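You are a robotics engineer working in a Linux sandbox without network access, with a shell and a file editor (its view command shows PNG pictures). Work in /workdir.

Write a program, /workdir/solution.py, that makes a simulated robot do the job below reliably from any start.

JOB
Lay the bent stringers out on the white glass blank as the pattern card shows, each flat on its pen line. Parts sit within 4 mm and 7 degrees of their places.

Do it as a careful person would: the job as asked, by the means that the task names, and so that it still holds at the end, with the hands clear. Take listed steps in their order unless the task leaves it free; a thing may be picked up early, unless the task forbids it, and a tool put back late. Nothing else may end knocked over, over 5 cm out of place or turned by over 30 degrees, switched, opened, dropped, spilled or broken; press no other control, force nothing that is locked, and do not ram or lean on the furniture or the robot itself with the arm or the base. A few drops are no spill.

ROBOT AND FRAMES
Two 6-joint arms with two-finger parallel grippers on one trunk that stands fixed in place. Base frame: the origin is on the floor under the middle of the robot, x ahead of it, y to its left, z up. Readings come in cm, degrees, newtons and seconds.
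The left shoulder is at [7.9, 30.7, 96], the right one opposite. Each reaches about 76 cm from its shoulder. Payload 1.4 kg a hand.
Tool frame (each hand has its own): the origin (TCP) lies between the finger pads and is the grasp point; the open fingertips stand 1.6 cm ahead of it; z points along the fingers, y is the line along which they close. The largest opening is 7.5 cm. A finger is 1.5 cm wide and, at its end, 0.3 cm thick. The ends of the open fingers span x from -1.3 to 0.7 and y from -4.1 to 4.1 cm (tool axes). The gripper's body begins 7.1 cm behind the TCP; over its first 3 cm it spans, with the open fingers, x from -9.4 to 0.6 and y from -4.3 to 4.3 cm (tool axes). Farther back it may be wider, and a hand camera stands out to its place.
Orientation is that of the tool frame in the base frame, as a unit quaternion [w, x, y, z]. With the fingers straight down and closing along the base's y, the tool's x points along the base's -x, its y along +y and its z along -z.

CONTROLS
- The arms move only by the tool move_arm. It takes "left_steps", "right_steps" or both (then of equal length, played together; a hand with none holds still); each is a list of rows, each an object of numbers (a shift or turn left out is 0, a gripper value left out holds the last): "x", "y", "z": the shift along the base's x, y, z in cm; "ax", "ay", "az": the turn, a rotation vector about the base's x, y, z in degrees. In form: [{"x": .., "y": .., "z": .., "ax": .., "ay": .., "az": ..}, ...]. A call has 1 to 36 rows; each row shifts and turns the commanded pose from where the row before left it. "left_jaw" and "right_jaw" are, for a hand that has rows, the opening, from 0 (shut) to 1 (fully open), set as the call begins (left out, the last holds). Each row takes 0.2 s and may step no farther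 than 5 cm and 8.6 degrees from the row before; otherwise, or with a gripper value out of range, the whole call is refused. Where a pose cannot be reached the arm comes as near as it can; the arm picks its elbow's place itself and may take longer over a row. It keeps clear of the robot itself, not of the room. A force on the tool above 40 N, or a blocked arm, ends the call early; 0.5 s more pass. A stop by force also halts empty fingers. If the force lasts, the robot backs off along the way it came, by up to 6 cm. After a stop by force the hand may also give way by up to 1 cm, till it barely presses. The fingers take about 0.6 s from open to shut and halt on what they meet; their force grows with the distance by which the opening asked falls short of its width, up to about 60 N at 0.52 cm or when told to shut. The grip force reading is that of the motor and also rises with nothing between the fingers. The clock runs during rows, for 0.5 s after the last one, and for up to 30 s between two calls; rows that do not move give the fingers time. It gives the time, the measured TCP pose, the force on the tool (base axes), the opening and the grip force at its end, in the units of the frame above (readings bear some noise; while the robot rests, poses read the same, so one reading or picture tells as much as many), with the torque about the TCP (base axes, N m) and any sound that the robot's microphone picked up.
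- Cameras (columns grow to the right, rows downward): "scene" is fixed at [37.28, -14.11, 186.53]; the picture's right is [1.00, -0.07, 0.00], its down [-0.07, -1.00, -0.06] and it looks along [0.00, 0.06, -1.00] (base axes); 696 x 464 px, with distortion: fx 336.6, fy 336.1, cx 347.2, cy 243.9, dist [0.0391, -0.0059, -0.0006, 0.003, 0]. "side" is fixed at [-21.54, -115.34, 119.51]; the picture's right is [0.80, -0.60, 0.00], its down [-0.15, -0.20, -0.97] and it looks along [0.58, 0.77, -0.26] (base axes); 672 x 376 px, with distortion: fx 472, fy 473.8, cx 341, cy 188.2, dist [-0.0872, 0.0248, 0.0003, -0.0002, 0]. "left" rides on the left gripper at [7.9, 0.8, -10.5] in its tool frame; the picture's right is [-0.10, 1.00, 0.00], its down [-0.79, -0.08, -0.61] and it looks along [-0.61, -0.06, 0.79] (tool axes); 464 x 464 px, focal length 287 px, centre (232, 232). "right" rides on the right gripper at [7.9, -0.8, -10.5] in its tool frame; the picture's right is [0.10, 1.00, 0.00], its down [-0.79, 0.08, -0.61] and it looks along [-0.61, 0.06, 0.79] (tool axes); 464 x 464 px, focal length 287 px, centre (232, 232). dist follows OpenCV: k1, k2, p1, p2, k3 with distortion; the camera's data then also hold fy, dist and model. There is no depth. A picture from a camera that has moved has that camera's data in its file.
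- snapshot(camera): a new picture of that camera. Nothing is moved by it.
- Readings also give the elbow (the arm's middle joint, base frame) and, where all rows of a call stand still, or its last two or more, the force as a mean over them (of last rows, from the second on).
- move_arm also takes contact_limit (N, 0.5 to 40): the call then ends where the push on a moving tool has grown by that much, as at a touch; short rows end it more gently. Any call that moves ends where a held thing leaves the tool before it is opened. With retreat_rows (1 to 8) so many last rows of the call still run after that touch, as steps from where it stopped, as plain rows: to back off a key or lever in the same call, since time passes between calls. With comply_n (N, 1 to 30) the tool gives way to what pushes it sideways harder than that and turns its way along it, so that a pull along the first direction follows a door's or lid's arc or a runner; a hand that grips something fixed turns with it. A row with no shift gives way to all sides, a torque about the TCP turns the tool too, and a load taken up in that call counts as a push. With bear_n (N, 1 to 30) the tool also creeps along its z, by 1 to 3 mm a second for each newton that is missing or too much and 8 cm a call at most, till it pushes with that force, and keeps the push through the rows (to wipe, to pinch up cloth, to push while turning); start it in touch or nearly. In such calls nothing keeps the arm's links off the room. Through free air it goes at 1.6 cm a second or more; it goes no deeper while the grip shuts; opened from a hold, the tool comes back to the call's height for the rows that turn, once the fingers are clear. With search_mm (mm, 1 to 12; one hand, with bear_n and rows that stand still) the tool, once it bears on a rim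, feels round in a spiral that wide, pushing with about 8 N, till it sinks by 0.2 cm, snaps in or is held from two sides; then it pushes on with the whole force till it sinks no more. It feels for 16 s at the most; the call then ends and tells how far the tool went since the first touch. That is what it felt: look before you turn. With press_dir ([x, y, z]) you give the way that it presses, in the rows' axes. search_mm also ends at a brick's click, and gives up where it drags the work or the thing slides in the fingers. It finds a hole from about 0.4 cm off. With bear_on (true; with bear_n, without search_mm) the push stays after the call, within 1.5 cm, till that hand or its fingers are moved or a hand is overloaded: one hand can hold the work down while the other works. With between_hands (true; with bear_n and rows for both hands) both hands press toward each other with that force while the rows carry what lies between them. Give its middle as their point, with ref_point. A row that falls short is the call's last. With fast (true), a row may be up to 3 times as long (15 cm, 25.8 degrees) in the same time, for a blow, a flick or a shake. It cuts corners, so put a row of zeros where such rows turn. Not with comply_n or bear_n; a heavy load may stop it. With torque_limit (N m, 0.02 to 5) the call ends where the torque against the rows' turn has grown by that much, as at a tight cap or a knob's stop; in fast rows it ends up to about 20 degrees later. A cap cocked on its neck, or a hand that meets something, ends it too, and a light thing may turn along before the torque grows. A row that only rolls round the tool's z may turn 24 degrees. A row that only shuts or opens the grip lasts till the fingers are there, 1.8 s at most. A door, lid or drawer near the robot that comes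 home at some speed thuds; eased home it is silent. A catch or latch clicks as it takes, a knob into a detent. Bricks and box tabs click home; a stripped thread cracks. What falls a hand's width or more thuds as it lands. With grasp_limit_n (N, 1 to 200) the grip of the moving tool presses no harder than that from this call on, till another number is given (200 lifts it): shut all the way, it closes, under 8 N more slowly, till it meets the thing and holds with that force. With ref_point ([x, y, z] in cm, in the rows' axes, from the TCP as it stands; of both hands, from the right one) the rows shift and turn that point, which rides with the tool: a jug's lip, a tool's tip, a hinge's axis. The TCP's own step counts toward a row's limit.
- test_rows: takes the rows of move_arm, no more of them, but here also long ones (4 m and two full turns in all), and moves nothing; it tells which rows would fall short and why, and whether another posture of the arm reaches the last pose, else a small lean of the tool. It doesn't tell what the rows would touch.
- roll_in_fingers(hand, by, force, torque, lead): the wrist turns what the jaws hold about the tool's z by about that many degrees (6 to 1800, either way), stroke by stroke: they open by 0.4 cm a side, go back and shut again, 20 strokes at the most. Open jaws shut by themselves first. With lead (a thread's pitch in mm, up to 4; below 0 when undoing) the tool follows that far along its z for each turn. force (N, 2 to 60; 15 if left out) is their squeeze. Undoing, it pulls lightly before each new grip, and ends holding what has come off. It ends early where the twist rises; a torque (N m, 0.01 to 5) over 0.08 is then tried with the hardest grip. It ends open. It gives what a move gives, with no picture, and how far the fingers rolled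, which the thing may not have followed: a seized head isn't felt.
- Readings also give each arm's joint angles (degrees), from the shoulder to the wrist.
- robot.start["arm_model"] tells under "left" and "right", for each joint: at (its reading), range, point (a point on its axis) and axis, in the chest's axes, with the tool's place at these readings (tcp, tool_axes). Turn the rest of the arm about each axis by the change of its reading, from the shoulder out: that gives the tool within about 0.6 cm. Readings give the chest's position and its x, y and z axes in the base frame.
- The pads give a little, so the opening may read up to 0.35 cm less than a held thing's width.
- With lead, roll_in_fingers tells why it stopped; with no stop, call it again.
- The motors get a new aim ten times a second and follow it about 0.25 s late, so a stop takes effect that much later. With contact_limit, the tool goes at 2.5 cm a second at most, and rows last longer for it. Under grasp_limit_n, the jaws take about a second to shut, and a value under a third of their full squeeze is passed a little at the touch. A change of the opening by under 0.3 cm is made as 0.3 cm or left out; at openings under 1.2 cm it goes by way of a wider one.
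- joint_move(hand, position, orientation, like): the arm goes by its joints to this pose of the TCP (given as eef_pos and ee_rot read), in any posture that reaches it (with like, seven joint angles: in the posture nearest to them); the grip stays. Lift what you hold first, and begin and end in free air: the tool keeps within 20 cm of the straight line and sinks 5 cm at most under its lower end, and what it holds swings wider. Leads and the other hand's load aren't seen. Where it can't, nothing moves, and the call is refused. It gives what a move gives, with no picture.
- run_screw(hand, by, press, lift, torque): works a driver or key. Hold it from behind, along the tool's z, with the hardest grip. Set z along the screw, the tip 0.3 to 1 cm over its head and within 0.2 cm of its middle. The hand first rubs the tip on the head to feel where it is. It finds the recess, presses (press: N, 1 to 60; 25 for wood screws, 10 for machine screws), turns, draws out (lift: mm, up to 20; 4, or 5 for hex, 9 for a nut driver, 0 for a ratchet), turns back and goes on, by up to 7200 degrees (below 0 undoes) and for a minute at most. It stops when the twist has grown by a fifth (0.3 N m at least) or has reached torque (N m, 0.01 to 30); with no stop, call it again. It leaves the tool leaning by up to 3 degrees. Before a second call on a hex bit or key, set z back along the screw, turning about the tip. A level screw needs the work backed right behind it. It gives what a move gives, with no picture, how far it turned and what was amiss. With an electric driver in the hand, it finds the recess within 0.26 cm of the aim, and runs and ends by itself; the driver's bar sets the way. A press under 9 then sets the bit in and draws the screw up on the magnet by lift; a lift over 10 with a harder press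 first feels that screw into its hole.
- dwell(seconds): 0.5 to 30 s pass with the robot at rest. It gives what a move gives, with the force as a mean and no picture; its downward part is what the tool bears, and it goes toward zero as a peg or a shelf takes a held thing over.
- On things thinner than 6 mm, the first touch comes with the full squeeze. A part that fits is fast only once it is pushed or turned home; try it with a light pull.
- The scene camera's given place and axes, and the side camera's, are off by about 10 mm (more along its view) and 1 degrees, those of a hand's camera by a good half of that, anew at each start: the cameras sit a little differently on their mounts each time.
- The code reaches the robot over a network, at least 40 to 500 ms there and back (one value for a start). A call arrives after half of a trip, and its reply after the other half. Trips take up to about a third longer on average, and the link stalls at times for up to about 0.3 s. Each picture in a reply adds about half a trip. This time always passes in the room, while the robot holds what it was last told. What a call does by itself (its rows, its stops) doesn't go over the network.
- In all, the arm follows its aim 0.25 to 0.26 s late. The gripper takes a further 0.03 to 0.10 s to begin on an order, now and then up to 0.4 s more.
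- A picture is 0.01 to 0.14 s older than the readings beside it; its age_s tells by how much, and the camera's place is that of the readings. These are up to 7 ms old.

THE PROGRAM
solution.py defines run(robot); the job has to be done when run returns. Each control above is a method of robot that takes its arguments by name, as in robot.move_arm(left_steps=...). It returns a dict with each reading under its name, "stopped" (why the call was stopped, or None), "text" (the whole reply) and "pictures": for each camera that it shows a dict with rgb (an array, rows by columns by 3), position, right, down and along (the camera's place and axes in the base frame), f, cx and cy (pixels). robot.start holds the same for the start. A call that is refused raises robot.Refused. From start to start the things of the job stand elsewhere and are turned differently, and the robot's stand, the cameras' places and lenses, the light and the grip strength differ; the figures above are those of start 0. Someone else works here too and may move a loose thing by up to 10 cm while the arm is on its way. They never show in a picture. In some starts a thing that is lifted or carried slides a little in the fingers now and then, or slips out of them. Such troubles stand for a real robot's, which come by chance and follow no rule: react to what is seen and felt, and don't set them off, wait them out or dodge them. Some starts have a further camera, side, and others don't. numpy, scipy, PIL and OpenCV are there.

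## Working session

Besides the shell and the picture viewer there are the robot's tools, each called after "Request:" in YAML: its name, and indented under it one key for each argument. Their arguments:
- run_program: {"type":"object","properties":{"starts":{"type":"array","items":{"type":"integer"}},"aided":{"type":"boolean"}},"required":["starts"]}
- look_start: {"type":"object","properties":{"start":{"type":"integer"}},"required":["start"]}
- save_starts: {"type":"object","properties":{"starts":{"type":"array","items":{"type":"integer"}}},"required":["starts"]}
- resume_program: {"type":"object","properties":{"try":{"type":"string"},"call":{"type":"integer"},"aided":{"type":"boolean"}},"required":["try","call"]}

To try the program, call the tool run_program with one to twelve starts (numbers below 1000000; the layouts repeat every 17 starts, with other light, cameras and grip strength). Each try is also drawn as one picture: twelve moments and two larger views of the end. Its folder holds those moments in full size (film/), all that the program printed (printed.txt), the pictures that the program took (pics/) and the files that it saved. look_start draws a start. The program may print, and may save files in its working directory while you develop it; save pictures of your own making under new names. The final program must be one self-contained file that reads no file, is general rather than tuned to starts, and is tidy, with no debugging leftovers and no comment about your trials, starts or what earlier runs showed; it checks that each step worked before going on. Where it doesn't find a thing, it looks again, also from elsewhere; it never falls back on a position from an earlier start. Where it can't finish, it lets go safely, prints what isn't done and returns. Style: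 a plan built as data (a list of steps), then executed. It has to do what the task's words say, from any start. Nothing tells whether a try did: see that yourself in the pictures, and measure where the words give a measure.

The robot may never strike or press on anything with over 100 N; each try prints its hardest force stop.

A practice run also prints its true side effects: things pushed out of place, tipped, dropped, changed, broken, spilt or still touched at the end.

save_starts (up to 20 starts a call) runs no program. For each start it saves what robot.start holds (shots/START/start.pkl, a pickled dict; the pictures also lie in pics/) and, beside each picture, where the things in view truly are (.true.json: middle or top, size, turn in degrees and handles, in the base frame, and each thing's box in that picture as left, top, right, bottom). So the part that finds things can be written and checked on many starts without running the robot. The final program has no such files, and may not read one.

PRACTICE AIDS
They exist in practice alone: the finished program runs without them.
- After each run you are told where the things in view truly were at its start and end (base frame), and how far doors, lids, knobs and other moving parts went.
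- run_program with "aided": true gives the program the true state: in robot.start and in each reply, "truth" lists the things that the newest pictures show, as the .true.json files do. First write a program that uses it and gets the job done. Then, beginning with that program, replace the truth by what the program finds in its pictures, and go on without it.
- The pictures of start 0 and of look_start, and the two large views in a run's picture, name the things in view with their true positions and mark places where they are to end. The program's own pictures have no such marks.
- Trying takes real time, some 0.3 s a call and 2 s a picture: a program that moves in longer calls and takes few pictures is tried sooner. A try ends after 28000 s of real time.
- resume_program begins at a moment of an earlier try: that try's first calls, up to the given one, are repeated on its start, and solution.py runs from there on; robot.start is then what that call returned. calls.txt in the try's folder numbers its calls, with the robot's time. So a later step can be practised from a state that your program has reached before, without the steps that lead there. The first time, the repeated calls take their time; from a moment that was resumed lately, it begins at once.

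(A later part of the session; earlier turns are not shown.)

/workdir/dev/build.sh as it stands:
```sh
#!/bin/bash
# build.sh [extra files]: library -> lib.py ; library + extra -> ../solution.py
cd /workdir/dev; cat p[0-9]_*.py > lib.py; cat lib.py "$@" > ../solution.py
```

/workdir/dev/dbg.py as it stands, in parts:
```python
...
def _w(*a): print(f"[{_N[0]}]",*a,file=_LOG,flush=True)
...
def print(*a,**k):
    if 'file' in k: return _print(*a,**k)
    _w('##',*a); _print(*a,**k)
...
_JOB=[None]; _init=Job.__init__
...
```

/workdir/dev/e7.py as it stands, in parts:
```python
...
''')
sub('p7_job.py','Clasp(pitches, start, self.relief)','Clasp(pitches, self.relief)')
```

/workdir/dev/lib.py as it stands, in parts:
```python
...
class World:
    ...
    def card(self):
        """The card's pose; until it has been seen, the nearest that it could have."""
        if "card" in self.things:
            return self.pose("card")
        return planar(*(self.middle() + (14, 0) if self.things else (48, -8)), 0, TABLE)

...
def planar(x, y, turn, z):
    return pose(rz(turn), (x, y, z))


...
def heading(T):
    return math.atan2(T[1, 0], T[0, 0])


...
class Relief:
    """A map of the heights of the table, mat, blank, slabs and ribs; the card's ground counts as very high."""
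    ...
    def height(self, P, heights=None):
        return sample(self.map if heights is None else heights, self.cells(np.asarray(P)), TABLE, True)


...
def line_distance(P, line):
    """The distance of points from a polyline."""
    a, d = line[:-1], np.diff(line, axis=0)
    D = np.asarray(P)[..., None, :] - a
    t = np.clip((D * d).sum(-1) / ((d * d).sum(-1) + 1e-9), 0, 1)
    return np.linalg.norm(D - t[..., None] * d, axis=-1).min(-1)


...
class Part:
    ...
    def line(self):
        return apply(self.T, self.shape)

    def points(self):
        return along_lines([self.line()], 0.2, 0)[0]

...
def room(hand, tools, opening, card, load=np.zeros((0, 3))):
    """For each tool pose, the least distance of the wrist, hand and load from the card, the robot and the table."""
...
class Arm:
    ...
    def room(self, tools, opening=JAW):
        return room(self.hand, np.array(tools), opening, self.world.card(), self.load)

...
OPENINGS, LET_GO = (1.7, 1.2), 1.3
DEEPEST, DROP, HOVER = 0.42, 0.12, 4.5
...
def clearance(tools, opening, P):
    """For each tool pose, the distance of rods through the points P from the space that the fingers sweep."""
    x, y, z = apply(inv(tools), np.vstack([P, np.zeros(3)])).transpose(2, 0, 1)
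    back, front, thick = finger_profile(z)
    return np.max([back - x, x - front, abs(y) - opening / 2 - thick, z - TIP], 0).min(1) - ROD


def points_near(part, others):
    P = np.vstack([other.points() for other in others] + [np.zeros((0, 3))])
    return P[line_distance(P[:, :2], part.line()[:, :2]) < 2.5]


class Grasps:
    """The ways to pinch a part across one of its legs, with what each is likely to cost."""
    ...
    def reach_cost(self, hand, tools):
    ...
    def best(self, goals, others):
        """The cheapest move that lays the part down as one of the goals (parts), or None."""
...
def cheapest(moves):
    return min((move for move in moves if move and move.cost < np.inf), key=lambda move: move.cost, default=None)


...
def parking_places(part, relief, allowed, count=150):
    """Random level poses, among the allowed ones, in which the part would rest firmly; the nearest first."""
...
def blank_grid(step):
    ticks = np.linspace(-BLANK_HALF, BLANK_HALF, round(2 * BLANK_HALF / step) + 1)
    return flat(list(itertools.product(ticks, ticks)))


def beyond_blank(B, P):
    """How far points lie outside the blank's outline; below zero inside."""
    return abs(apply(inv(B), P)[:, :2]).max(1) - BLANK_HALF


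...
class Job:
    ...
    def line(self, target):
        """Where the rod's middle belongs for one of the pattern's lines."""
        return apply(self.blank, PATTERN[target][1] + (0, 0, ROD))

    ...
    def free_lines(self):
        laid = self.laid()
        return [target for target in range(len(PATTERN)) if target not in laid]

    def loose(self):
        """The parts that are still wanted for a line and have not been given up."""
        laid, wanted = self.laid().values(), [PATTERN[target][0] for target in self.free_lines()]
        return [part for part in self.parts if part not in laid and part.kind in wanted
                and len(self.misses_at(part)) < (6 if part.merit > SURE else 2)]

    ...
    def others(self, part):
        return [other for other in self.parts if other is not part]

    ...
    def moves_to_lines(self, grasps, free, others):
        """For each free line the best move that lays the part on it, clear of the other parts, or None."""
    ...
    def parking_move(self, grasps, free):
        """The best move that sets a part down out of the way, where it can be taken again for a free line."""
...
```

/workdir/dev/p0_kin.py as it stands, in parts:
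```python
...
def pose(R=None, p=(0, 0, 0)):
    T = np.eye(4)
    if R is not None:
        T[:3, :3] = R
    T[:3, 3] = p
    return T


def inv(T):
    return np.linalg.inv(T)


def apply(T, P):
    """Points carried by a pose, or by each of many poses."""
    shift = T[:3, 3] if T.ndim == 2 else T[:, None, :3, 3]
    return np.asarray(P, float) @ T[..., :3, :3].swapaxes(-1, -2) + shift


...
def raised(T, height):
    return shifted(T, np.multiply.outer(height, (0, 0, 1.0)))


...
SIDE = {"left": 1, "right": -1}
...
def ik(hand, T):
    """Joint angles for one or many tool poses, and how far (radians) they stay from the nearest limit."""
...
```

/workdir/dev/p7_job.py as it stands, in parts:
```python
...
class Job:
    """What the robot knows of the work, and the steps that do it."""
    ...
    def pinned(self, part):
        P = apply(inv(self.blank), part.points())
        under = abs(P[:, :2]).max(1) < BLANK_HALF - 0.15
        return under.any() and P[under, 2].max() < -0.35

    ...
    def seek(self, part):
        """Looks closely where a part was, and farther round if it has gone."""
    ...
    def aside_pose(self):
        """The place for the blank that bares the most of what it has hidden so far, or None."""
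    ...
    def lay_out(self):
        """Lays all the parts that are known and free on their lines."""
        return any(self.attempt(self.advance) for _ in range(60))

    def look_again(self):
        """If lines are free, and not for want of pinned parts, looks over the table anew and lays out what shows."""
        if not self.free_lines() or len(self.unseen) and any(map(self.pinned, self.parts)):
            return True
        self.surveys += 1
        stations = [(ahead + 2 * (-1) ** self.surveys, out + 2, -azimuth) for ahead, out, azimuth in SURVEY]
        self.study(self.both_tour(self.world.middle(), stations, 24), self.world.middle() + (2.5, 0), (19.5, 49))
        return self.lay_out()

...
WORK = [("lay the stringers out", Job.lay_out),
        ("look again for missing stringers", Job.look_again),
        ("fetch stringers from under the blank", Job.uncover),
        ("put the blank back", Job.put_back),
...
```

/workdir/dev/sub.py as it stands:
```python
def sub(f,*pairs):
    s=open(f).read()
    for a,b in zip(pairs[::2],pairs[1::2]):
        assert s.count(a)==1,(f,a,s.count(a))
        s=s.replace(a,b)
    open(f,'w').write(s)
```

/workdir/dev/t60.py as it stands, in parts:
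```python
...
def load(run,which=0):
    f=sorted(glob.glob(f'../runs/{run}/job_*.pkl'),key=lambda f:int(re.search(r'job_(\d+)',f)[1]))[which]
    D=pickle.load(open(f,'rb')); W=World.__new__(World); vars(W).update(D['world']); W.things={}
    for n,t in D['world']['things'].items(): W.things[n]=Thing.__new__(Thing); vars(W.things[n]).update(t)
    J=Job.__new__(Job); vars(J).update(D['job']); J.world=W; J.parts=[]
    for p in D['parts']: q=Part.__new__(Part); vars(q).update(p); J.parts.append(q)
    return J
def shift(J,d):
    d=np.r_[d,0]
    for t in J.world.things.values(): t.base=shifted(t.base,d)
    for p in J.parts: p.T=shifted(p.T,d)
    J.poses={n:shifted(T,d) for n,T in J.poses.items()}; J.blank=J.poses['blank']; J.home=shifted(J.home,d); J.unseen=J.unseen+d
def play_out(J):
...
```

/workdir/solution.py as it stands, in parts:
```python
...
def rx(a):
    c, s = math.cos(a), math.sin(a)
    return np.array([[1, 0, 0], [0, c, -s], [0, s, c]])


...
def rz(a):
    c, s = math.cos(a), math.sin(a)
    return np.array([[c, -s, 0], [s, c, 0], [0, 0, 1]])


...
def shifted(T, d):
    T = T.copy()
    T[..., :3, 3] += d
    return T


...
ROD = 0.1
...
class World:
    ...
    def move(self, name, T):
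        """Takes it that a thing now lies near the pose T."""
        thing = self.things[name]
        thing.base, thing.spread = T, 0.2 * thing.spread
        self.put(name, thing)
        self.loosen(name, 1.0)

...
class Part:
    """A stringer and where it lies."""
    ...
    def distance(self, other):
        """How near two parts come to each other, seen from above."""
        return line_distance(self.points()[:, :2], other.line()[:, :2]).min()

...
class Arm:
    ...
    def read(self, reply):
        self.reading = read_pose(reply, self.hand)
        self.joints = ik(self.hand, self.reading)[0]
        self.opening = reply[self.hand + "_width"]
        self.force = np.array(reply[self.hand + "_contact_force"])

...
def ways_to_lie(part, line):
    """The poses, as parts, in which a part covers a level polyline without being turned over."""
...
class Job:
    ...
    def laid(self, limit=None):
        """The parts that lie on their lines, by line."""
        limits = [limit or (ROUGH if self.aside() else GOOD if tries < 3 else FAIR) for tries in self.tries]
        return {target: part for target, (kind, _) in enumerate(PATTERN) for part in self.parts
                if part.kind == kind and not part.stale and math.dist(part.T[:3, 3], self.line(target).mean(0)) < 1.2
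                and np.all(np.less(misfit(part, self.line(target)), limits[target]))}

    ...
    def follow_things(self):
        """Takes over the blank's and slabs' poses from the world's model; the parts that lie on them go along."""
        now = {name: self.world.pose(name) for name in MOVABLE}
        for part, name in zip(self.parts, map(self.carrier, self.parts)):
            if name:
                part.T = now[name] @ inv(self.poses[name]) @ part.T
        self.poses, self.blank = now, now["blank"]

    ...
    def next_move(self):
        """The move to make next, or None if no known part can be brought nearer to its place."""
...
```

```bash
cd /workdir/dev && export OMP_NUM_THREADS=1 OPENBLAS_NUM_THREADS=1; cat > t61.py <<'EOF'
from t60 import *
J=load('028_start58'); shift(J,np.array((48.4,2.5))-J.world.pose('mat')[:2,3]); play_out(J)
p=J.loose()[0]; print(p.line(), J.relief.height(p.points()).round(1), J.world.card()[:3,3], heading(J.world.card()))
G=Grasps(p,J.others(p),J.relief,[])
print(len(G.cost),{h:np.isfinite(G.reach[h]).sum() for h in SIDE})
for h in SIDE:
    m=np.minimum(ik(h,G.tools)[1],ik(h,raised(G.tools,HOVER))[1]); f=np.min([room(h,T,1.7,G.card) for T in (G.tools,raised(G.tools,HOVER))],0)
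    k=np.argsort(-np.minimum((m-0.1)*10,f-0.6))[:8]
    for i in k: print(h,G.cost[i].round(1),m[i].round(2),f[i].round(1),G.tools[i][:3,3],G.tools[i][:3,2],G.tools[i][:3,0],G.reach[h][i])
print(J.free_lines(),J.moves_to_lines(G,J.free_lines(),J.others(p)), J.parking_move(G,J.free_lines()))
EOF
python3 t61.py
```

```text
[[59.41 16.55 74.25]
 [59.88 23.31 74.78]
 [54.56 23.35 79.  ]] [74. 74. 74. 74. 74. 74. 74. 74. 74. 74. 74. 74. 74. 74. 74. 74. 74. 74. 74. 74. 74. 74. 74. 74. 74. 74. 74. 74. 74. 74. 74. 74. 74. 74. 74. 74. 74. 74. 74. 74. 74. 74.
 74. 74. 74. 74. 74. 74. 74. 74. 75. 75. 75. 75. 75. 75. 75. 75. 75. 75. 75. 75. 75. 75. 75. 75. 75. 75. 75. 75.] [63.5  0.9 74. ] 0.01809482707311739
2177 {'left': np.int64(311), 'right': np.int64(0)}
left 2.3 0.33 2.3 [59.01 16.88 75.82] [ 0.25 -0.12 -0.96] [ 0.11  0.99 -0.09] 0.021989217189443095
left 2.5 0.33 2.3 [59.01 16.88 75.76] [ 0.25 -0.12 -0.96] [ 0.11  0.99 -0.09] 0.024952812138089843
left 1.9 0.34 2.3 [59.03 17.22 75.82] [ 0.25 -0.12 -0.96] [ 0.11  0.99 -0.09] 0.02562640338114676
left 2.6 0.4 2.3 [59.02 17.17 75.85] [ 0.22 -0.29 -0.93] [ 0.16  0.95 -0.26] 0.026272462616720414
left 2.3 0.34 2.3 [59.03 17.22 75.76] [ 0.25 -0.12 -0.96] [ 0.11  0.99 -0.09] 0.029189156441885255
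left 2.9 0.4 2.3 [59.02 17.17 75.79] [ 0.22 -0.29 -0.93] [ 0.16  0.95 -0.26] 0.03023881699483978
left 1.7 0.34 2.3 [59.06 17.55 75.82] [ 0.25 -0.12 -0.96] [ 0.11  0.99 -0.09] 0.030997586465865173
left 2.2 0.4 2.2 [59.05 17.51 75.85] [ 0.22 -0.29 -0.93] [ 0.16  0.95 -0.26] 0.033193878033603234
right 3.7 -0.22 -0.1 [59.01 16.84 75.77] [ 0.26  0.55 -0.79] [-0.07  0.83  0.55] inf
right 4.2 -0.22 -0.1 [59.01 16.84 75.7 ] [ 0.26  0.55 -0.79] [-0.07  0.83  0.55] inf
right 4.0 -0.22 -0.1 [59.03 17.17 75.7 ] [ 0.26  0.55 -0.79] [-0.07  0.83  0.55] inf
right 3.5 -0.22 -0.1 [59.03 17.17 75.77] [ 0.26  0.55 -0.79] [-0.07  0.83  0.55] inf
right 3.9 -0.23 -0.1 [59.05 17.51 75.7 ] [ 0.26  0.55 -0.79] [-0.07  0.83  0.55] inf
right 3.4 -0.23 -0.1 [59.05 17.51 75.77] [ 0.26  0.55 -0.79] [-0.07  0.83  0.55] inf
right 3.9 -0.23 -0.1 [59.08 17.84 75.7 ] [ 0.26  0.55 -0.79] [-0.07  0.83  0.55] inf
right 3.4 -0.23 -0.1 [59.08 17.84 75.77] [ 0.26  0.55 -0.79] [-0.07  0.83  0.55] inf
[0] [None] None
```

```bash
cd /workdir/dev && export OMP_NUM_THREADS=1 OPENBLAS_NUM_THREADS=1; cat >> t61.py <<'EOF'
others=J.others(p)
allowed=lambda P: all(line_distance(P[:, :2], o.line()[:, :2]).min() > 1.6 for o in others)
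PP=parking_places(p,J.relief,allowed); print(len(PP),p.merit,p.T[2,2])
ms=[G.best([g],others) for g in PP]; print(sum(m is not None for m in ms))
some=np.isfinite(G.reach['left'])
g=PP[0]; lays=g.T@inv(p.T)@G.tools[some]; print(np.sort(lays[:,2,2])[:10], (clearance(lays, LET_GO, points_near(g, others))>0.2).sum(), np.isfinite(G.reach_cost('left',lays)).sum())
print(J.line(0))
for g,m in zip(PP,ms):
    if m:
        o=cheapest(J.moves_to_lines(Grasps(g, others, J.relief, []), [0], others)); print(g.T[:3,3],round(m.cost,1),o and round(o.cost,1))
EOF
python3 t61.py | tail -22; grep -n "PICK v71" -A14 ../runs/028_start58/debug.txt | cut -c1-170; grep PARTS ../runs/028_start58/debug.txt | head -1
```

```text
left 2.5 0.33 2.3 [59.01 16.88 75.76] [ 0.25 -0.12 -0.96] [ 0.11  0.99 -0.09] 0.024952812138089843
left 1.9 0.34 2.3 [59.03 17.22 75.82] [ 0.25 -0.12 -0.96] [ 0.11  0.99 -0.09] 0.02562640338114676
left 2.6 0.4 2.3 [59.02 17.17 75.85] [ 0.22 -0.29 -0.93] [ 0.16  0.95 -0.26] 0.026272462616720414
left 2.3 0.34 2.3 [59.03 17.22 75.76] [ 0.25 -0.12 -0.96] [ 0.11  0.99 -0.09] 0.029189156441885255
left 2.9 0.4 2.3 [59.02 17.17 75.79] [ 0.22 -0.29 -0.93] [ 0.16  0.95 -0.26] 0.03023881699483978
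left 1.7 0.34 2.3 [59.06 17.55 75.82] [ 0.25 -0.12 -0.96] [ 0.11  0.99 -0.09] 0.030997586465865173
left 2.2 0.4 2.2 [59.05 17.51 75.85] [ 0.22 -0.29 -0.93] [ 0.16  0.95 -0.26] 0.033193878033603234
right 3.7 -0.22 -0.1 [59.01 16.84 75.77] [ 0.26  0.55 -0.79] [-0.07  0.83  0.55] inf
right 4.2 -0.22 -0.1 [59.01 16.84 75.7 ] [ 0.26  0.55 -0.79] [-0.07  0.83  0.55] inf
right 4.0 -0.22 -0.1 [59.03 17.17 75.7 ] [ 0.26  0.55 -0.79] [-0.07  0.83  0.55] inf
right 3.5 -0.22 -0.1 [59.03 17.17 75.77] [ 0.26  0.55 -0.79] [-0.07  0.83  0.55] inf
right 3.9 -0.23 -0.1 [59.05 17.51 75.7 ] [ 0.26  0.55 -0.79] [-0.07  0.83  0.55] inf
right 3.4 -0.23 -0.1 [59.05 17.51 75.77] [ 0.26  0.55 -0.79] [-0.07  0.83  0.55] inf
right 3.9 -0.23 -0.1 [59.08 17.84 75.7 ] [ 0.26  0.55 -0.79] [-0.07  0.83  0.55] inf
right 3.4 -0.23 -0.1 [59.08 17.84 75.77] [ 0.26  0.55 -0.79] [-0.07  0.83  0.55] inf
[0] [None] None
150 0.9890464645637133 -0.7795537449298414
0
[-0.59 -0.59 -0.59 -0.59 -0.59 -0.59 -0.59 -0.59 -0.59 -0.59] 311 0
[[52.07 -7.9  74.96]
 [52.06 -1.1  74.96]
 [58.86 -1.1  74.9 ]]
91:[425] PICK v71 black [52.9 11.1 76. ] ->4 left cost 6.3 open 1.7 pr False z [ 0.04 -0.2  -0.98] share 0.94 moved 0.11 2.4 t=805
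92-[430]   shut w 0.00 off [-0.34 -0.09 -0.  ] F [-9.  1.  0.]
93-[430] ## Trouble: the fingers do not hold the black stringer; they are 0.00 cm apart
94-[440] PARTS 14 4 bla[52.3 11.1 74.8]0.96
95-[442] PICK v76 black [52.2 11.1 74.8] ->4 left cost 1.6 open 1.7 pr True z [ 0.33 -0.   -0.95] share 0.98 moved 0.08 2.0 t=827
96-[448]   shut w 0.20 off [0.1  0.36 0.07] F [ 2. -0.  9.]
97-[452]   hover v77 share 0.97 off [ 0.02 -0.01  2.3 ] ang 3.2 grip [ 0.3  -2.32  1.78] n [-0.38 -0.15 -0.91] F [-1.  1.  2.] sl 1 [42 17]/[43 17]
98-[457]   hover v78 share 0.97 off [-0.06 -0.04 -0.05] ang 0.7 grip [ 0.33 -2.34  1.75] n [-0.38 -0.14 -0.92] F [ 0. -0. -1.] sl 1 [43  0]/[43  0]
99-[462]   laid v79 share 0.98 [0.13 0.07] 14
100-[462] STEP look again for missing stringers
101-[462] STEP fetch stringers from under the blank
102-[462] STEP put the blank back
103-[462] STEP check the pattern
104-[475] PARTS 14 6 
105-[475] CHECK 13 0:0.10/0 1:0.15/1 2:0.12/0 3:0.09/0 4:0.16/0 5:0.17/0 6:0.23/1 7:0.05/1 8:0.13/0 9:0.12/0 10:0.03/0 12:0.07/0 13:0.10/0
[64] PARTS 14 30 bla[51.  28.1 75.8]0.99 bla[52.9 11.1 76. ]0.99 bla[38.5 29.7 75.7]0.98 bla[50.7 32.5 75.4]0.86 gre[ 34.3 -18.2  75.2]1.00 gre[ 46.3 -25.   75.8]0.94 red[ 30.1 -12.   74.6]1.00 blu[ 51.1 -39.   75.8]1.00 blu[ 46.3 -39.4  75.8]1.00 red[ 48.8 -27.6  75.8]0.97 red[ 48.9 -25.4  75.8]0.97 red[ 34.  -17.6  75. ]0.97 ora[44.3 18.5 75.9]1.00 ora[36.4 19.9 75.9]1.00
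```

```bash
cd /workdir/dev && export OMP_NUM_THREADS=1 OPENBLAS_NUM_THREADS=1; cat v.py; python3 v.py 028_start58 71 72 73 74 75 76
```

```text
from devlib import *
run='../runs/'+sys.argv[1]; VV=pickle.load(open(run+'/views.pkl','rb')); ims=[]
for k in map(int,sys.argv[2:]):
    d=VV[k]; v=View.__new__(View); v.T,v.f,v.centre=d['T'],d['f'],d['centre']; v.dist=None
    im=bright(cv2.imdecode(d['rgb'],1).astype(float))
    for line in d['lines']:
        P=along_lines([line],0.5,0)[0]; Q=apply(inv(v.T),P); ok=Q[:,2]>2
        for u,w in Q[ok,:2]/Q[ok,2:]*v.f+v.centre:
            if 0<=u<463 and 0<=w<463: im[int(round(w)),int(round(u))]=(255,0,255)
    cv2.putText(im,f"v{k} c{d['n']} {d['tag']}",(3,14),0,0.5,(255,255,0),1); ims.append(im)
sheet(ims,3)
```

View /tmp/a.png

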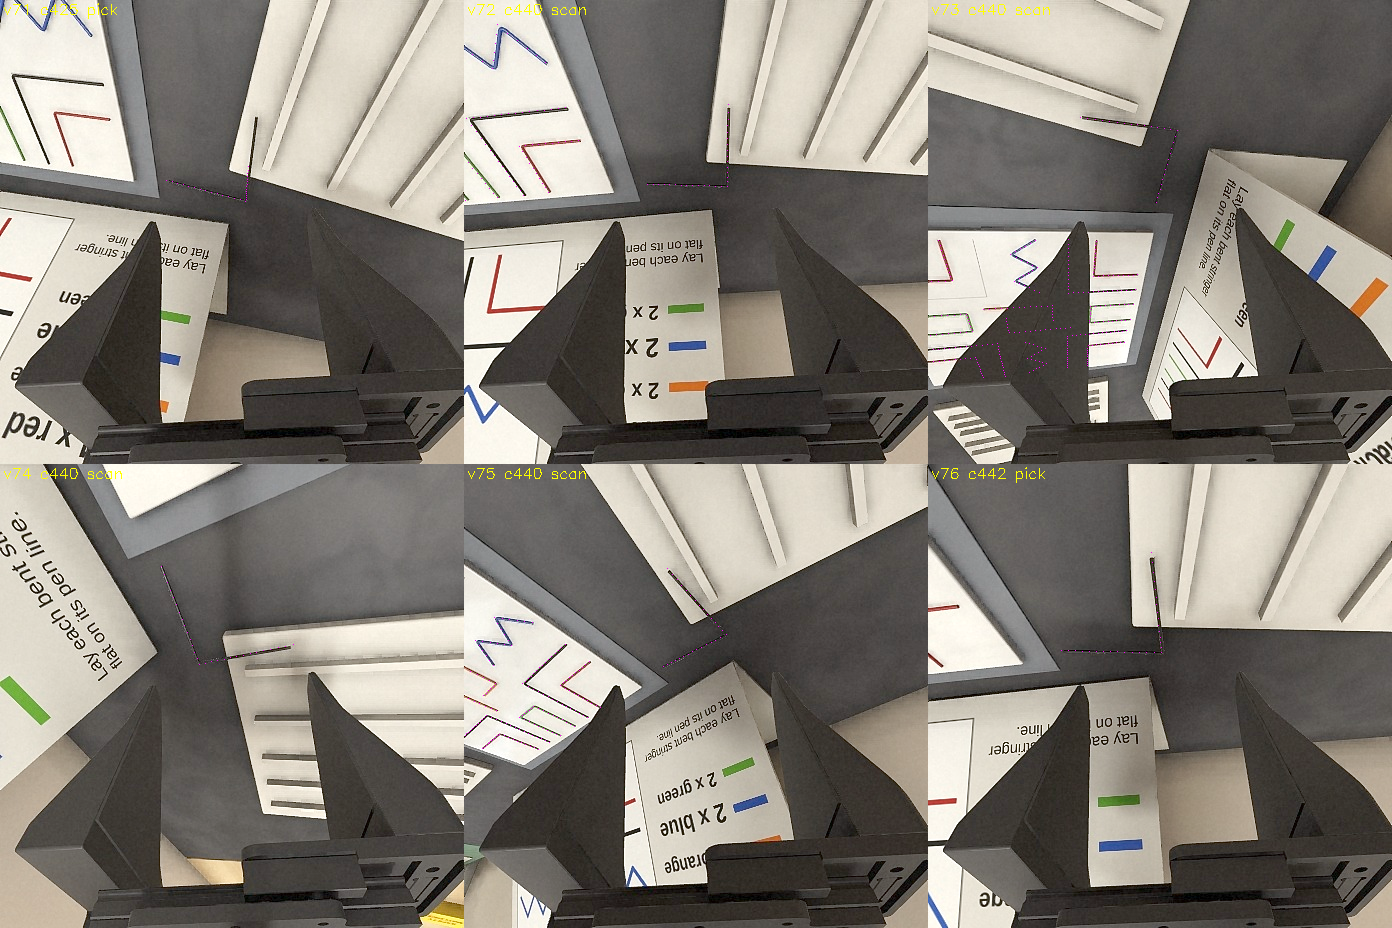

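```bash
cd /workdir/dev && export OMP_NUM_THREADS=1 OPENBLAS_NUM_THREADS=1; python3 - <<'EOF'
from sub import sub
sub('p7_job.py','''    def look_again(self):
''','''    def look_closely(self):
        """Looks closely at the parts for which there was no move, and lays out what can then be taken."""
        for part in self.loose():
            if not self.pinned(part):
                self.seek(part)
        return self.lay_out()

    def look_again(self):
''','''        ("look again for missing stringers", Job.look_again),
''','''        ("look closely at stringers that are left", Job.look_closely),
        ("look again for missing stringers", Job.look_again),
''')
EOF
./build.sh dbg.py; cat > t62.py <<'EOF'
from t60 import *
def job(a):
    cv2.setNumThreads(1)
    run,stand,off=a; s=f"{run} {stand} {off}:"
    for turn in (-44,-35,-25,-12,12,25,35,44):
        J=load(run); J.parts=[]; shift(J,np.array(stand)-J.world.pose('mat')[:2,3])
        B=planar(*np.add(stand,off),np.radians(turn),74.95); t=J.world.things['blank']; t.base=B; J.world.x[t.index]=0
        J.blank=J.home=J.poses['blank']=B; J.unseen=apply(B,blank_grid(1.0)); J.relief=Relief(J.world)
        ins=(J.relief.height(apply(B,blank_grid(1.0)),J.relief.fixed)>74.5).any()
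        if ins: s+=f" {turn}:x"; continue
        A=J.aside_pose(); s+=f" {turn}:"+('NONE' if A is None else f"{(beyond_blank(A,J.unseen)>1.5).mean():.2f}")
    return s
with Pool(2) as p:
    for s in p.imap(job,[(r,s,o) for r in ('029_start59','028_start52') for s in [(48.4,-17.5),(33.4,2.5),(48.4,2.5),(33.4,-17.5),(43.4,-7.5)] for o in ((0,0),(-5,0),(-2,3))]): print(s,flush=True)
EOF
timeout 570 python3 t62.py
```

```text
029_start59 (48.4, -17.5) (0, 0): -44:NONE -35:NONE -25:NONE -12:1.00 12:1.00 25:1.00 35:1.00 44:NONE
029_start59 (48.4, -17.5) (-5, 0): -44:NONE -35:1.00 -25:1.00 -12:1.00 12:1.00 25:1.00 35:1.00 44:0.97
029_start59 (48.4, -17.5) (-2, 3): -44:x -35:x -25:x -12:1.00 12:1.00 25:x 35:x 44:x
029_start59 (33.4, 2.5) (0, 0): -44:0.98 -35:1.00 -25:1.00 -12:1.00 12:1.00 25:1.00 35:1.00 44:1.00
029_start59 (33.4, 2.5) (-5, 0): -44:NONE -35:1.00 -25:1.00 -12:1.00 12:1.00 25:1.00 35:1.00 44:NONE
029_start59 (33.4, 2.5) (-2, 3): -44:x -35:x -25:x -12:1.00 12:1.00 25:x 35:x 44:x
029_start59 (48.4, 2.5) (0, 0): -44:NONE -35:0.97 -25:1.00 -12:1.00 12:1.00 25:0.99 35:0.99 44:NONE
029_start59 (48.4, 2.5) (-5, 0): -44:0.94 -35:0.93 -25:0.93 -12:1.00 12:1.00 25:1.00 35:1.00 44:0.99
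029_start59 (48.4, 2.5) (-2, 3): -44:x -35:x -25:x -12:1.00 12:1.00 25:x 35:x 44:x
029_start59 (33.4, -17.5) (0, 0): -44:1.00 -35:1.00 -25:1.00 -12:1.00 12:1.00 25:1.00 35:1.00 44:NONE
029_start59 (33.4, -17.5) (-5, 0): -44:NONE -35:1.00 -25:1.00 -12:1.00 12:1.00 25:1.00 35:1.00 44:NONE
029_start59 (33.4, -17.5) (-2, 3): -44:x -35:x -25:x -12:1.00 12:1.00 25:x 35:x 44:x
029_start59 (43.4, -7.5) (0, 0): -44:1.00 -35:1.00 -25:1.00 -12:1.00 12:1.00 25:1.00 35:1.00 44:NONE
029_start59 (43.4, -7.5) (-5, 0): -44:1.00 -35:1.00 -25:1.00 -12:1.00 12:1.00 25:1.00 35:0.98 44:1.00
029_start59 (43.4, -7.5) (-2, 3): -44:x -35:x -25:x -12:1.00 12:1.00 25:x 35:x 44:x
028_start52 (48.4, -17.5) (0, 0): -44:NONE -35:NONE -25:NONE -12:1.00 12:1.00 25:1.00 35:1.00 44:NONE
028_start52 (48.4, -17.5) (-5, 0): -44:NONE -35:x -25:1.00 -12:1.00 12:1.00 25:1.00 35:1.00 44:0.97
028_start52 (48.4, -17.5) (-2, 3): -44:x -35:x -25:x -12:x 12:1.00 25:x 35:x 44:x
028_start52 (33.4, 2.5) (0, 0): -44:0.98 -35:1.00 -25:1.00 -12:1.00 12:1.00 25:1.00 35:1.00 44:1.00
028_start52 (33.4, 2.5) (-5, 0): -44:NONE -35:x -25:1.00 -12:1.00 12:1.00 25:1.00 35:1.00 44:NONE
028_start52 (33.4, 2.5) (-2, 3): -44:x -35:x -25:x -12:x 12:1.00 25:x 35:x 44:x
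028_start52 (48.4, 2.5) (0, 0): -44:NONE -35:1.00 -25:1.00 -12:1.00 12:1.00 25:0.99 35:0.99 44:NONE
028_start52 (48.4, 2.5) (-5, 0): -44:0.92 -35:x -25:1.00 -12:1.00 12:1.00 25:1.00 35:1.00 44:1.00
028_start52 (48.4, 2.5) (-2, 3): -44:x -35:x -25:x -12:x 12:1.00 25:x 35:x 44:x
028_start52 (33.4, -17.5) (0, 0): -44:1.00 -35:1.00 -25:1.00 -12:1.00 12:1.00 25:1.00 35:1.00 44:NONE
028_start52 (33.4, -17.5) (-5, 0): -44:NONE -35:x -25:1.00 -12:1.00 12:1.00 25:1.00 35:1.00 44:NONE
028_start52 (33.4, -17.5) (-2, 3): -44:x -35:x -25:x -12:x 12:1.00 25:x 35:x 44:x
028_start52 (43.4, -7.5) (0, 0): -44:1.00 -35:1.00 -25:1.00 -12:1.00 12:1.00 25:1.00 35:1.00 44:NONE
028_start52 (43.4, -7.5) (-5, 0): -44:1.00 -35:x -25:1.00 -12:1.00 12:1.00 25:1.00 35:0.98 44:1.00
028_start52 (43.4, -7.5) (-2, 3): -44:x -35:x -25:x -12:x 12:1.00 25:x 35:x 44:x
```

```bash
cd /workdir/runs && grep -c "" */printed.txt | wc -l; grep "not where\|left the tool\|Not done" */printed.txt | cut -c1-150 | sort | uniq -c | tail -40; du -sh .; df -h /workdir | tail -1
```

```text
89
      6 017_start3/printed.txt:Trouble: the blank is not where it was
      2 018_start9/printed.txt:Trouble: the blank is not where it was
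      1 019_start17/printed.txt:Trouble: the black stringer is not where it was
      4 019_start17/printed.txt:Trouble: the blank is not where it was
      1 019_start17/printed.txt:Trouble: the blue stringer is not where it was
      1 019_start17/printed.txt:Trouble: the red stringer is not where it was
      2 019_start18/printed.txt:Not done: a red line has no stringer on it
      3 019_start18/printed.txt:Not done: fetch stringers from under the blank
      2 019_start19/printed.txt:Trouble: the blank is not where it was
      2 019_start23/printed.txt:Trouble: the black stringer is not where it was
      2 019_start23/printed.txt:Trouble: the blank is not where it was
      1 019_start25/printed.txt:Not done: a black line has no stringer on it
      1 019_start25/printed.txt:Not done: a green line has no stringer on it
      1 019_start25/printed.txt:Not done: a red line has no stringer on it
      3 019_start25/printed.txt:Not done: fetch stringers from under the blank
      2 019_start25/printed.txt:Trouble: the black stringer is not where it was
      1 019_start25/printed.txt:Trouble: the blank is not where it was
      1 019_start27/printed.txt:Not done: a black line has no stringer on it
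      2 019_start27/printed.txt:Not done: a red line has no stringer on it
      2 019_start27/printed.txt:Not done: fetch stringers from under the blank
      1 019_start27/printed.txt:Not done: put the blank back
      3 019_start27/printed.txt:Trouble: the black stringer is not where it was
      1 019_start32/printed.txt:Trouble: the black stringer is not where it was
      4 019_start32/printed.txt:Trouble: the blank is not where it was
      1 026_start34/printed.txt:Not done: a orange line has no stringer on it
      1 026_start34/printed.txt:Trouble: the arm stopped: stopped in row 2 (right hand): the held thing left the tool; the commanded pose is now the measured 
      1 026_start35/printed.txt:Not done: put the blank back
      1 026_start36/printed.txt:Not done: put the blank back
      2 026_start36/printed.txt:Trouble: the black stringer is not where it was
      1 026_start36/printed.txt:Trouble: the blank is not where it was
      1 026_start43/printed.txt:Trouble: the black stringer is not where it was
4.4G	.
/dev/vda        252G  7.2G   75G   9% /
```

```bash
cd /workdir/runs && for r in 029_start66 029_start67 029_start63 029_start64 029_start62; do echo $r; grep PARTS $r/debug.txt | cut -c1-420; done; grep -l "inject\|fake" ../dev/*.py ../dev/bak/*/* 2>/dev/null; grep -h "moved" 02[4-9]*/debug.txt | sed 's/.*moved //' | sort -n | tail -5
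```

```text
029_start66
[64] PARTS 15 30 bla[ 25.9 -20.7  75. ]1.00 bla[36.9 21.  75.8]1.00 gre[ 32.7 -22.6  75. ]1.00 gre[ 41.5 -49.   75.4]1.00 bla[ 42.5 -11.8  75.6]0.85 bla[17.9 14.2 74.7]0.70 red[ 37.8 -44.6  75.8]1.00 red[ 20.  -38.6  74.3]1.00 red[ 45.4 -52.9  74.2]1.00 red[ 23.6 -58.1  75.2]1.00 blu[ 33.5 -55.9  75.9]1.00 blu[ 38.3 -56.3  75.8]1.00 ora[34.4  9.7 75.8]1.00 ora[26.5  7.9 75.9]1.00 bla[ 42.6 -11.3  74.6]0.46
[72] PARTS 14 4 
[130] PARTS 14 4 bla[ 42.6 -11.2  74.7]0.88
[416] PARTS 14 4 bla[17.9 14.3 74.7]0.70
[482] PARTS 14 6 
029_start67
[64] PARTS 14 30 bla[45.3 26.3 75.8]1.00 bla[30.9 11.9 74.8]0.97 bla[24.6 -4.8 74.8]0.92 gre[ 30.  -26.8  75.1]1.00 gre[ 49.7 -46.4  74.8]1.00 bla[42.9 10.1 74.8]0.83 red[ 37.3 -22.6  74.4]1.00 red[ 46.  -32.3  75.7]1.00 blu[ 46.2 -44.   75.8]1.00 blu[ 41.4 -43.5  75.8]1.00 ora[38.2 17.  75.8]1.00 ora[30.3 18.8 75.9]1.00 red[ 34.9 -21.2  74.9]0.96 red[ 41.3 -48.   75.4]0.95
[366] PARTS 14 4 blu[ 41.4 -43.5  75.8]1.00
[401] PARTS 14 6 
[440] PARTS 14 6 
029_start63
[64] PARTS 14 30 bla[45.6 26.9 75.7]0.98 bla[33.1 -0.  74.9]0.92 bla[45.3 33.1 75.3]0.92 gre[ 32.9 -32.9  75.8]1.00 gre[ 36.7 -48.3  75.6]1.00 bla[35.5  1.8 74.6]0.78 red[ 34.2 -26.9  74.8]1.00 red[ 40.8 -31.9  75.8]1.00 red[ 32.4 -12.4  75. ]1.00 red[ 48.1 -14.7  74.9]1.00 blu[ 42.5 -43.4  75.8]0.97 ora[37.1 18.9 75.8]1.00 ora[29.6 22.  75.9]1.00 blu[ 37.7 -43.5  75.9]0.96
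[425] PARTS 14 6 
[537] PARTS 14 6 
029_start64
[64] PARTS 14 30 bla[40.3 25.2 75.9]0.99 bla[51.9 29.5 75.8]0.99 bla[41.5 36.8 75.4]0.93 bla[36.  27.1 75.8]0.87 gre[ 40.2 -30.   75.9]1.00 gre[ 36.3 -45.6  75.2]1.00 red[ 48.6 -27.   75.8]1.00 red[38.4 -9.6 75. ]1.00 red[ 52.8 -40.8  75.6]1.00 red[ 32.2 -42.7  74.3]1.00 blu[ 52.6 -38.   75.8]1.00 blu[ 47.9 -39.1  75.8]1.00 ora[45.4 19.9 75.9]1.00 ora[37.5 21.2 75.9]1.00
[439] PARTS 14 6 
[475] PARTS 14 6 
029_start62
[64] PARTS 14 30 bla[58.3 24.4 75.8]1.00 bla[56.8 30.9 75.2]0.92 bla[42.1  6.4 75.2]0.86 gre[ 51.4 -10.7  75. ]1.00 gre[ 50.1 -45.1  75.6]1.00 bla[56.7 33.  74.7]0.70 red[ 59.5 -25.3  74.1]1.00 red[ 56.4 -31.3  75.8]1.00 blu[ 57.1 -42.9  75.9]0.99 red[ 32.3 -38.   74.3]0.99 ora[53.  14.1 75.8]1.00 ora[45.  14.5 75.8]1.00 blu[ 52.3 -42.6  75.9]0.96 red[ 53.7 -10.6  74.9]0.82
[337] PARTS 14 4 ora[48.6 -5.7 74.9]1.00
[486] PARTS 14 4 blu[ 52.4 -42.6  75.9]1.00
[521] PARTS 14 6 
../dev/t43.py
0.74 1.0 t=621
0.89 1.3 t=541
0.97 1.3 t=718
1.03 0.7 t=732
1.23 1.1 t=1064
```

```bash
cd /workdir/dev && head -30 t43.py; cat > inject.py <<'EOF'


# ---- development: beliefs are spoilt as if someone had moved things
_adv=Job.advance; _place=Job.place; _K=[0,set()]
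def _once(k):
    if len(_JOB[0].laid())>=k and k not in _K[1]: _K[1].add(k); return True
def _move_thing(job,name,dx,dy,turn):
    T=job.world.pose(name); D=shifted(pose(None,T[:3,3])@pose(rz(np.radians(turn)))@pose(None,-T[:3,3]),(dx,dy,0))
    t=job.world.things[name]; t.base=D@t.base; job.follow_things()
    if name=='blank': job.home=job.blank; job.unseen=apply(D,job.unseen)
    _w('INJECT',name,dx,dy,turn); return D
def advance(job):
    rng=np.random.default_rng(int(job.home[0,3]*10)+len(_K[1]))
    if _once(1):
        p=job.next_move().part; R=Relief(job.world)
        for _ in range(500):
            a=rng.uniform(0,6.3); T=shifted(p.T,(9.5*np.cos(a),9.5*np.sin(a),0)); q=Part(p.kind,pose(rz(a),T[:3,3])@pose(rx(0 if p.T[2,2]>0 else np.pi)))
            h=R.height(q.points())
            if h.max()<77 and q.points()[:,0].min()>24 and min(q.distance(o) for o in job.parts)>1: break
        _w('INJECT part',p.kind,p.T[:3,3],'->',q.T[:3,3]); p.T=raised(q.T,h.max()+ROD-q.T[2,3])
    elif _once(6):
        name='left' if rng.random()<.5 else 'right'; _move_thing(job,name,-3,SIDE[name]*7,8)
    elif _once(10):
        for p in job.loose():
            for t in job.free_lines():
                g=ways_to_lie(p,job.line(t))
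                if g and not job.pinned(p) and 'x' not in _K[1]: _K[1].add('x'); _w('INJECT laid',p.kind,p.T[:3,3]); p.T=g[0].T
    return _adv(job)
def place(job,arm,move,grip,pinch):
    if move.goal.target is not None and _once(3):
        D=_move_thing(job,'blank',-6,4 if job.home[1,3]<-6 else -4,12); move.goal.T=D@move.goal.T
    return _place(job,arm,move,grip,pinch)
Job.advance=advance; Job.place=place
EOF
./build.sh dbg.py inject.py; python3 -c "import ast;ast.parse(open('../solution.py').read())"
```

```text
from devlib import *
from multiprocessing import Pool
def fake(run):
    W,V,L=world_of(run)
    j=Job.__new__(Job); j.world=W; j.relief=Relief(W); j.blank=j.home=W.pose('blank'); j.unseen=apply(j.home,blank_grid(1.0))
    j.misses=[]; j.tries=[0]*14; j.parkings=0
    j.parts=pickle.load(open('/tmp/p_'+run.split('/')[-1]+'.pkl','rb'))[0]
    return j,L
def job(run):
    cv2.setNumThreads(1)
    j,L=fake(run)
    allp=j.parts
    j.parts=[p for p in allp if j.pinned(p)]
    s=f"{run[8:]} blank {j.blank[:3,3]} n {j.blank[:3,2]} head {np.degrees(heading(squared(j.blank))):.0f} pinned {[p.kind for p in j.parts]} n={len(allp)}"
    for k in range(3):
        t=time.time(); B=j.aside_pose(); t=time.time()-t
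        if B is None: s+=f"\n   none t={t:.1f} unseen {len(j.unseen)}"; break
        n=len(j.unseen); j.unseen=j.unseen[beyond_blank(B,j.unseen)<1.5]
        s+=f"\n   {B[:3,3]} n {B[:3,2]} t={t:.1f} bares {n-len(j.unseen)}/{n} pitch {[np.degrees(hold_pitch(h,(j.blank,B),j.relief.card)).round() for h in SIDE]}"
        j.blank=B
    return s
if __name__=='__main__':
    R=[r for r in runs_all() if len(sys.argv)<2 or r.split('start')[1] in sys.argv[1:]]
    with Pool(2) as p:
        for s in p.imap(job,R): print(s,flush=True)
```

Request:
run_program:
  starts: [3,4,13,16]
  aided: false

```text
start 3: the program ran to its end; ended at 1215 s after 698 calls; force stops 0; side effects: none; picture: runs/030_start3/film.png
truly, at the start (base frame, cm): white glass blank middle [43.5, -12.5, 74.5], turned -90.0 degrees; long corner stringer middle [48.4, 15.4, 74.8], turned 38.0 degrees; long corner stringer middle [40.9, 13.2, 76.0], turned 99.0 degrees; long corner stringer middle [45.1, -15.6, 74.9], turned -150.0 degrees; long corner stringer middle [49.5, 20.0, 75.8], turned -49.0 degrees; hook stringer middle [34.6, 9.4, 75.8], turned -94.0 degrees; hook stringer middle [42.6, 8.8, 75.8], turned -94.0 degrees; short corner stringer middle [33.6, -6.6, 74.9], turned 113.0 degrees; short corner stringer middle [49.9, -10.9, 75.0], turned -71.0 degrees; short corner stringer middle [37.3, -15.7, 74.9], turned 76.0 degrees; short corner stringer middle [49.6, -32.9, 75.8], turned -41.0 degrees; square loop stringer middle [49.6, -12.0, 74.9], turned 136.0 degrees; square loop stringer middle [40.6, -18.7, 74.9], turned -168.0 degrees; zigzag stringer middle [46.3, -44.8, 75.8], turned -86.0 degrees; zigzag stringer middle [51.0, -44.4, 75.8], turned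 -86.0 degrees; ribbed cooling slab middle [40.9, 15.9, 74.8], turned -94.0 degrees
truly, at the end (base frame, cm): white glass blank middle [43.5, -12.5, 74.5], turned -90.0 degrees; long corner stringer middle [36.6, -5.4, 74.9], turned 90.0 degrees; long corner stringer middle [36.5, -19.6, 74.9], turned 180.0 degrees; long corner stringer middle [50.6, -19.5, 74.9], turned -90.0 degrees; long corner stringer middle [50.6, -5.5, 74.9], turned 1.0 degrees; hook stringer middle [42.4, -11.8, 74.9], turned 180.0 degrees; hook stringer middle [44.3, -13.3, 74.9], turned 0.0 degrees; short corner stringer middle [35.3, -4.5, 74.9], turned 90.0 degrees; short corner stringer middle [35.3, -20.6, 74.9], turned 180.0 degrees; short corner stringer middle [51.7, -20.8, 74.9], turned -90.0 degrees; short corner stringer middle [51.7, -4.2, 74.9], turned 0.0 degrees; square loop stringer middle [51.6, -12.5, 74.9], turned 0.0 degrees; square loop stringer middle [35.7, -12.5, 74.9], turned -180.0 degrees; zigzag stringer middle [43.6, -19.7, 74.9], turned -91.0 degrees; zigzag stringer middle [43.5, -5.4, 74.9], turned 90.0 degrees; yellow pane middle [29.0, 67.5, 80.2], turned -180.0 degrees
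Trouble: the red stringer is not where it was
Trouble: the blank is not where it was
Trouble: the blue stringer is not where it was
Trouble: the right slab is not where it was
Trouble: matmul: Input operand 1 has a mismatch in its core dimension 0, with gufunc signature (n?,k),(k,m?)->(n?,m?) (size 3 is different from 5)

start 4: the program ran to its end; ended at 1129 s after 659 calls; force stops 0; side effects: none; picture: runs/030_start4/film.png
truly, at the start (base frame, cm): white glass blank middle [37.9, -0.6, 74.5], turned -93.0 degrees; long corner stringer middle [39.1, 13.1, 75.6], turned -44.0 degrees; long corner stringer middle [32.7, 23.9, 76.0], turned -92.0 degrees; long corner stringer middle [25.2, 5.5, 74.9], turned -120.0 degrees; long corner stringer middle [46.7, 32.2, 75.8], turned -48.0 degrees; hook stringer middle [32.1, 21.3, 75.8], turned -93.0 degrees; hook stringer middle [40.1, 20.9, 75.8], turned -93.0 degrees; short corner stringer middle [48.3, -30.4, 74.1], turned 125.0 degrees; short corner stringer middle [30.5, -3.4, 74.9], turned 180.0 degrees; short corner stringer middle [45.4, 6.2, 74.9], turned -126.0 degrees; short corner stringer middle [41.1, -28.3, 75.8], turned -33.0 degrees; square loop stringer middle [47.8, -13.4, 74.6], turned -123.0 degrees; square loop stringer middle [34.5, -1.0, 74.9], turned 87.0 degrees; zigzag stringer middle [39.5, -40.5, 75.8], turned -78.0 degrees; zigzag stringer middle [44.2, -39.5, 75.8], turned -78.0 degrees; ribbed cooling slab middle [38.2, 27.9, 74.8], turned -93.0 degrees
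truly, at the end (base frame, cm): white glass blank middle [37.9, -0.6, 74.5], turned -93.0 degrees; long corner stringer middle [45.3, 6.1, 74.9], turned -3.0 degrees; long corner stringer middle [30.6, -7.2, 74.9], turned 177.0 degrees; long corner stringer middle [31.2, 6.6, 74.9], turned 87.0 degrees; long corner stringer middle [44.6, -8.0, 74.9], turned -92.0 degrees; hook stringer middle [37.0, 0.3, 74.9], turned 177.0 degrees; hook stringer middle [38.9, -1.4, 74.9], turned -3.0 degrees; short corner stringer middle [29.4, -8.4, 74.9], turned 178.0 degrees; short corner stringer middle [45.6, -9.3, 74.9], turned -92.0 degrees; short corner stringer middle [46.4, 7.1, 74.9], turned -3.0 degrees; short corner stringer middle [30.1, 7.8, 74.9], turned 88.0 degrees; square loop stringer middle [30.0, -0.2, 74.9], turned 177.0 degrees; square loop stringer middle [46.0, -1.1, 74.9], turned -3.0 degrees; zigzag stringer middle [37.5, -7.7, 74.9], turned -93.0 degrees; zigzag stringer middle [38.3, 6.5, 74.9], turned 87.0 degrees; ribbed cooling slab middle [35.0, -36.3, 74.8], turned -78.0 degrees
Trouble: the left arm cannot get to its pose
Trouble: the blank is not where it was
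Trouble: the red stringer is not where it was
Trouble: the red stringer is not where it was
Trouble: the right slab is not where it was
Trouble: matmul: Input operand 1 has a mismatch in its core dimension 0, with gufunc signature (n?,k),(k,m?)->(n?,m?) (size 3 is different from 5)

start 13: the program ran to its end; ended at 1268 s after 611 calls; force stops 0; side effects: none; picture: runs/030_start13/film.png
truly, at the start (base frame, cm): white glass blank middle [43.5, -2.5, 74.5], turned -90.0 degrees; long corner stringer middle [34.8, 26.4, 75.4], turned 163.0 degrees; long corner stringer middle [40.0, 36.5, 75.4], turned 146.0 degrees; long corner stringer middle [38.8, 25.3, 75.8], turned 132.0 degrees; long corner stringer middle [53.6, 29.2, 75.8], turned -54.0 degrees; hook stringer middle [37.8, 20.0, 75.8], turned -99.0 degrees; hook stringer middle [45.7, 18.7, 75.8], turned -99.0 degrees; short corner stringer middle [39.4, -9.6, 74.9], turned -41.0 degrees; short corner stringer middle [31.5, -43.4, 74.1], turned 179.0 degrees; short corner stringer middle [52.5, -39.8, 75.7], turned 53.0 degrees; short corner stringer middle [49.6, -26.8, 75.8], turned -32.0 degrees; square loop stringer middle [36.3, -45.6, 75.1], turned 13.0 degrees; square loop stringer middle [40.1, -30.0, 75.8], turned 165.0 degrees; zigzag stringer middle [48.1, -39.1, 75.8], turned -77.0 degrees; zigzag stringer middle [52.8, -38.0, 75.8], turned -77.0 degrees; ribbed cooling slab middle [44.6, 25.9, 74.8], turned -99.0 degrees
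truly, at the end (base frame, cm): white glass blank middle [43.5, -2.5, 74.5], turned -90.0 degrees; long corner stringer middle [36.5, 4.4, 74.9], turned 90.0 degrees; long corner stringer middle [50.5, 4.6, 74.9], turned 0.0 degrees; long corner stringer middle [36.4, -9.4, 74.9], turned -180.0 degrees; long corner stringer middle [50.5, -9.5, 74.9], turned -90.0 degrees; hook stringer middle [44.4, -3.3, 74.9], turned -1.0 degrees; hook stringer middle [42.7, -1.6, 74.9], turned -180.0 degrees; short corner stringer middle [35.4, -10.6, 74.9], turned -180.0 degrees; short corner stringer middle [51.7, -10.7, 74.9], turned -90.0 degrees; short corner stringer middle [35.4, 5.5, 74.9], turned 91.0 degrees; short corner stringer middle [51.8, 5.6, 74.9], turned 0.0 degrees; square loop stringer middle [51.7, -2.5, 74.9], turned 0.0 degrees; square loop stringer middle [35.5, -2.5, 74.9], turned 180.0 degrees; zigzag stringer middle [43.6, -9.7, 74.9], turned -91.0 degrees; zigzag stringer middle [43.5, 4.7, 74.9], turned 90.0 degrees; ribbed cooling slab middle [43.6, -35.0, 74.8], turned -77.0 degrees
Trouble: the blank is not where it was
Trouble: the black stringer is not where it was
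Trouble: the left slab is not where it was
Trouble: matmul: Input operand 1 has a mismatch in its core dimension 0, with gufunc signature (n?,k),(k,m?)->(n?,m?) (size 3 is different from 5)
Trouble: the blank is not where it was

start 16: the program ran to its end; ended at 1183 s after 638 calls; force stops 0; side effects: none; picture: runs/030_start16/film.png
truly, at the start (base frame, cm): white glass blank middle [35.9, -8.6, 74.5], turned 87.0 degrees; long corner stringer middle [42.6, 11.7, 75.1], turned 60.0 degrees; long corner stringer middle [24.0, -3.4, 74.5], turned 75.0 degrees; long corner stringer middle [32.4, 12.7, 75.1], turned -14.0 degrees; long corner stringer middle [46.9, 26.0, 75.8], turned -58.0 degrees; hook stringer middle [30.6, 17.8, 75.8], turned -103.0 degrees; hook stringer middle [38.4, 16.0, 75.8], turned -103.0 degrees; short corner stringer middle [35.9, -20.6, 75.1], turned -10.0 degrees; short corner stringer middle [38.1, -21.8, 74.5], turned 0.0 degrees; short corner stringer middle [41.3, -49.0, 75.1], turned -144.0 degrees; short corner stringer middle [47.1, -32.4, 75.8], turned -51.0 degrees; square loop stringer middle [30.1, -26.7, 74.9], turned -163.0 degrees; square loop stringer middle [49.9, -46.4, 74.8], turned -4.0 degrees; zigzag stringer middle [41.8, -43.5, 75.8], turned -96.0 degrees; zigzag stringer middle [46.6, -44.0, 75.8], turned -96.0 degrees; ribbed cooling slab middle [37.8, 23.2, 74.8], turned -103.0 degrees
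truly, at the end (base frame, cm): white glass blank middle [35.9, -8.6, 74.5], turned 87.0 degrees; long corner stringer middle [28.5, -15.2, 74.9], turned 177.0 degrees; long corner stringer middle [29.5, -1.2, 74.9], turned 85.0 degrees; long corner stringer middle [42.5, -16.0, 74.9], turned -93.0 degrees; long corner stringer middle [43.4, -1.9, 74.9], turned -3.0 degrees; hook stringer middle [35.0, -7.9, 74.9], turned 177.0 degrees; hook stringer middle [36.8, -9.5, 74.9], turned -3.0 degrees; short corner stringer middle [27.2, -16.5, 74.9], turned 177.0 degrees; short corner stringer middle [28.2, 0.2, 74.9], turned 86.0 degrees; short corner stringer middle [43.7, -17.1, 74.9], turned -93.0 degrees; short corner stringer middle [44.6, -1.0, 74.9], turned -3.0 degrees; square loop stringer middle [27.8, -8.1, 74.9], turned 176.0 degrees; square loop stringer middle [44.1, -9.2, 74.9], turned -4.0 degrees; zigzag stringer middle [36.5, -1.6, 74.9], turned 87.0 degrees; zigzag stringer middle [35.4, -15.7, 74.9], turned -93.0 degrees; matchbox middle [33.0, 60.0, 74.9], turned -20.0 degrees
Trouble: the fingers do not hold the red stringer; they are 0.00 cm apart
Trouble: the red stringer is not where it was
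Trouble: the blank is not where it was
Trouble: the red stringer is not where it was
Trouble: the right slab is not where it was
Trouble: matmul: Input operand 1 has a mismatch in its core dimension 0, with gufunc signature (n?,k),(k,m?)->(n?,m?) (size 3 is different from 5)
```

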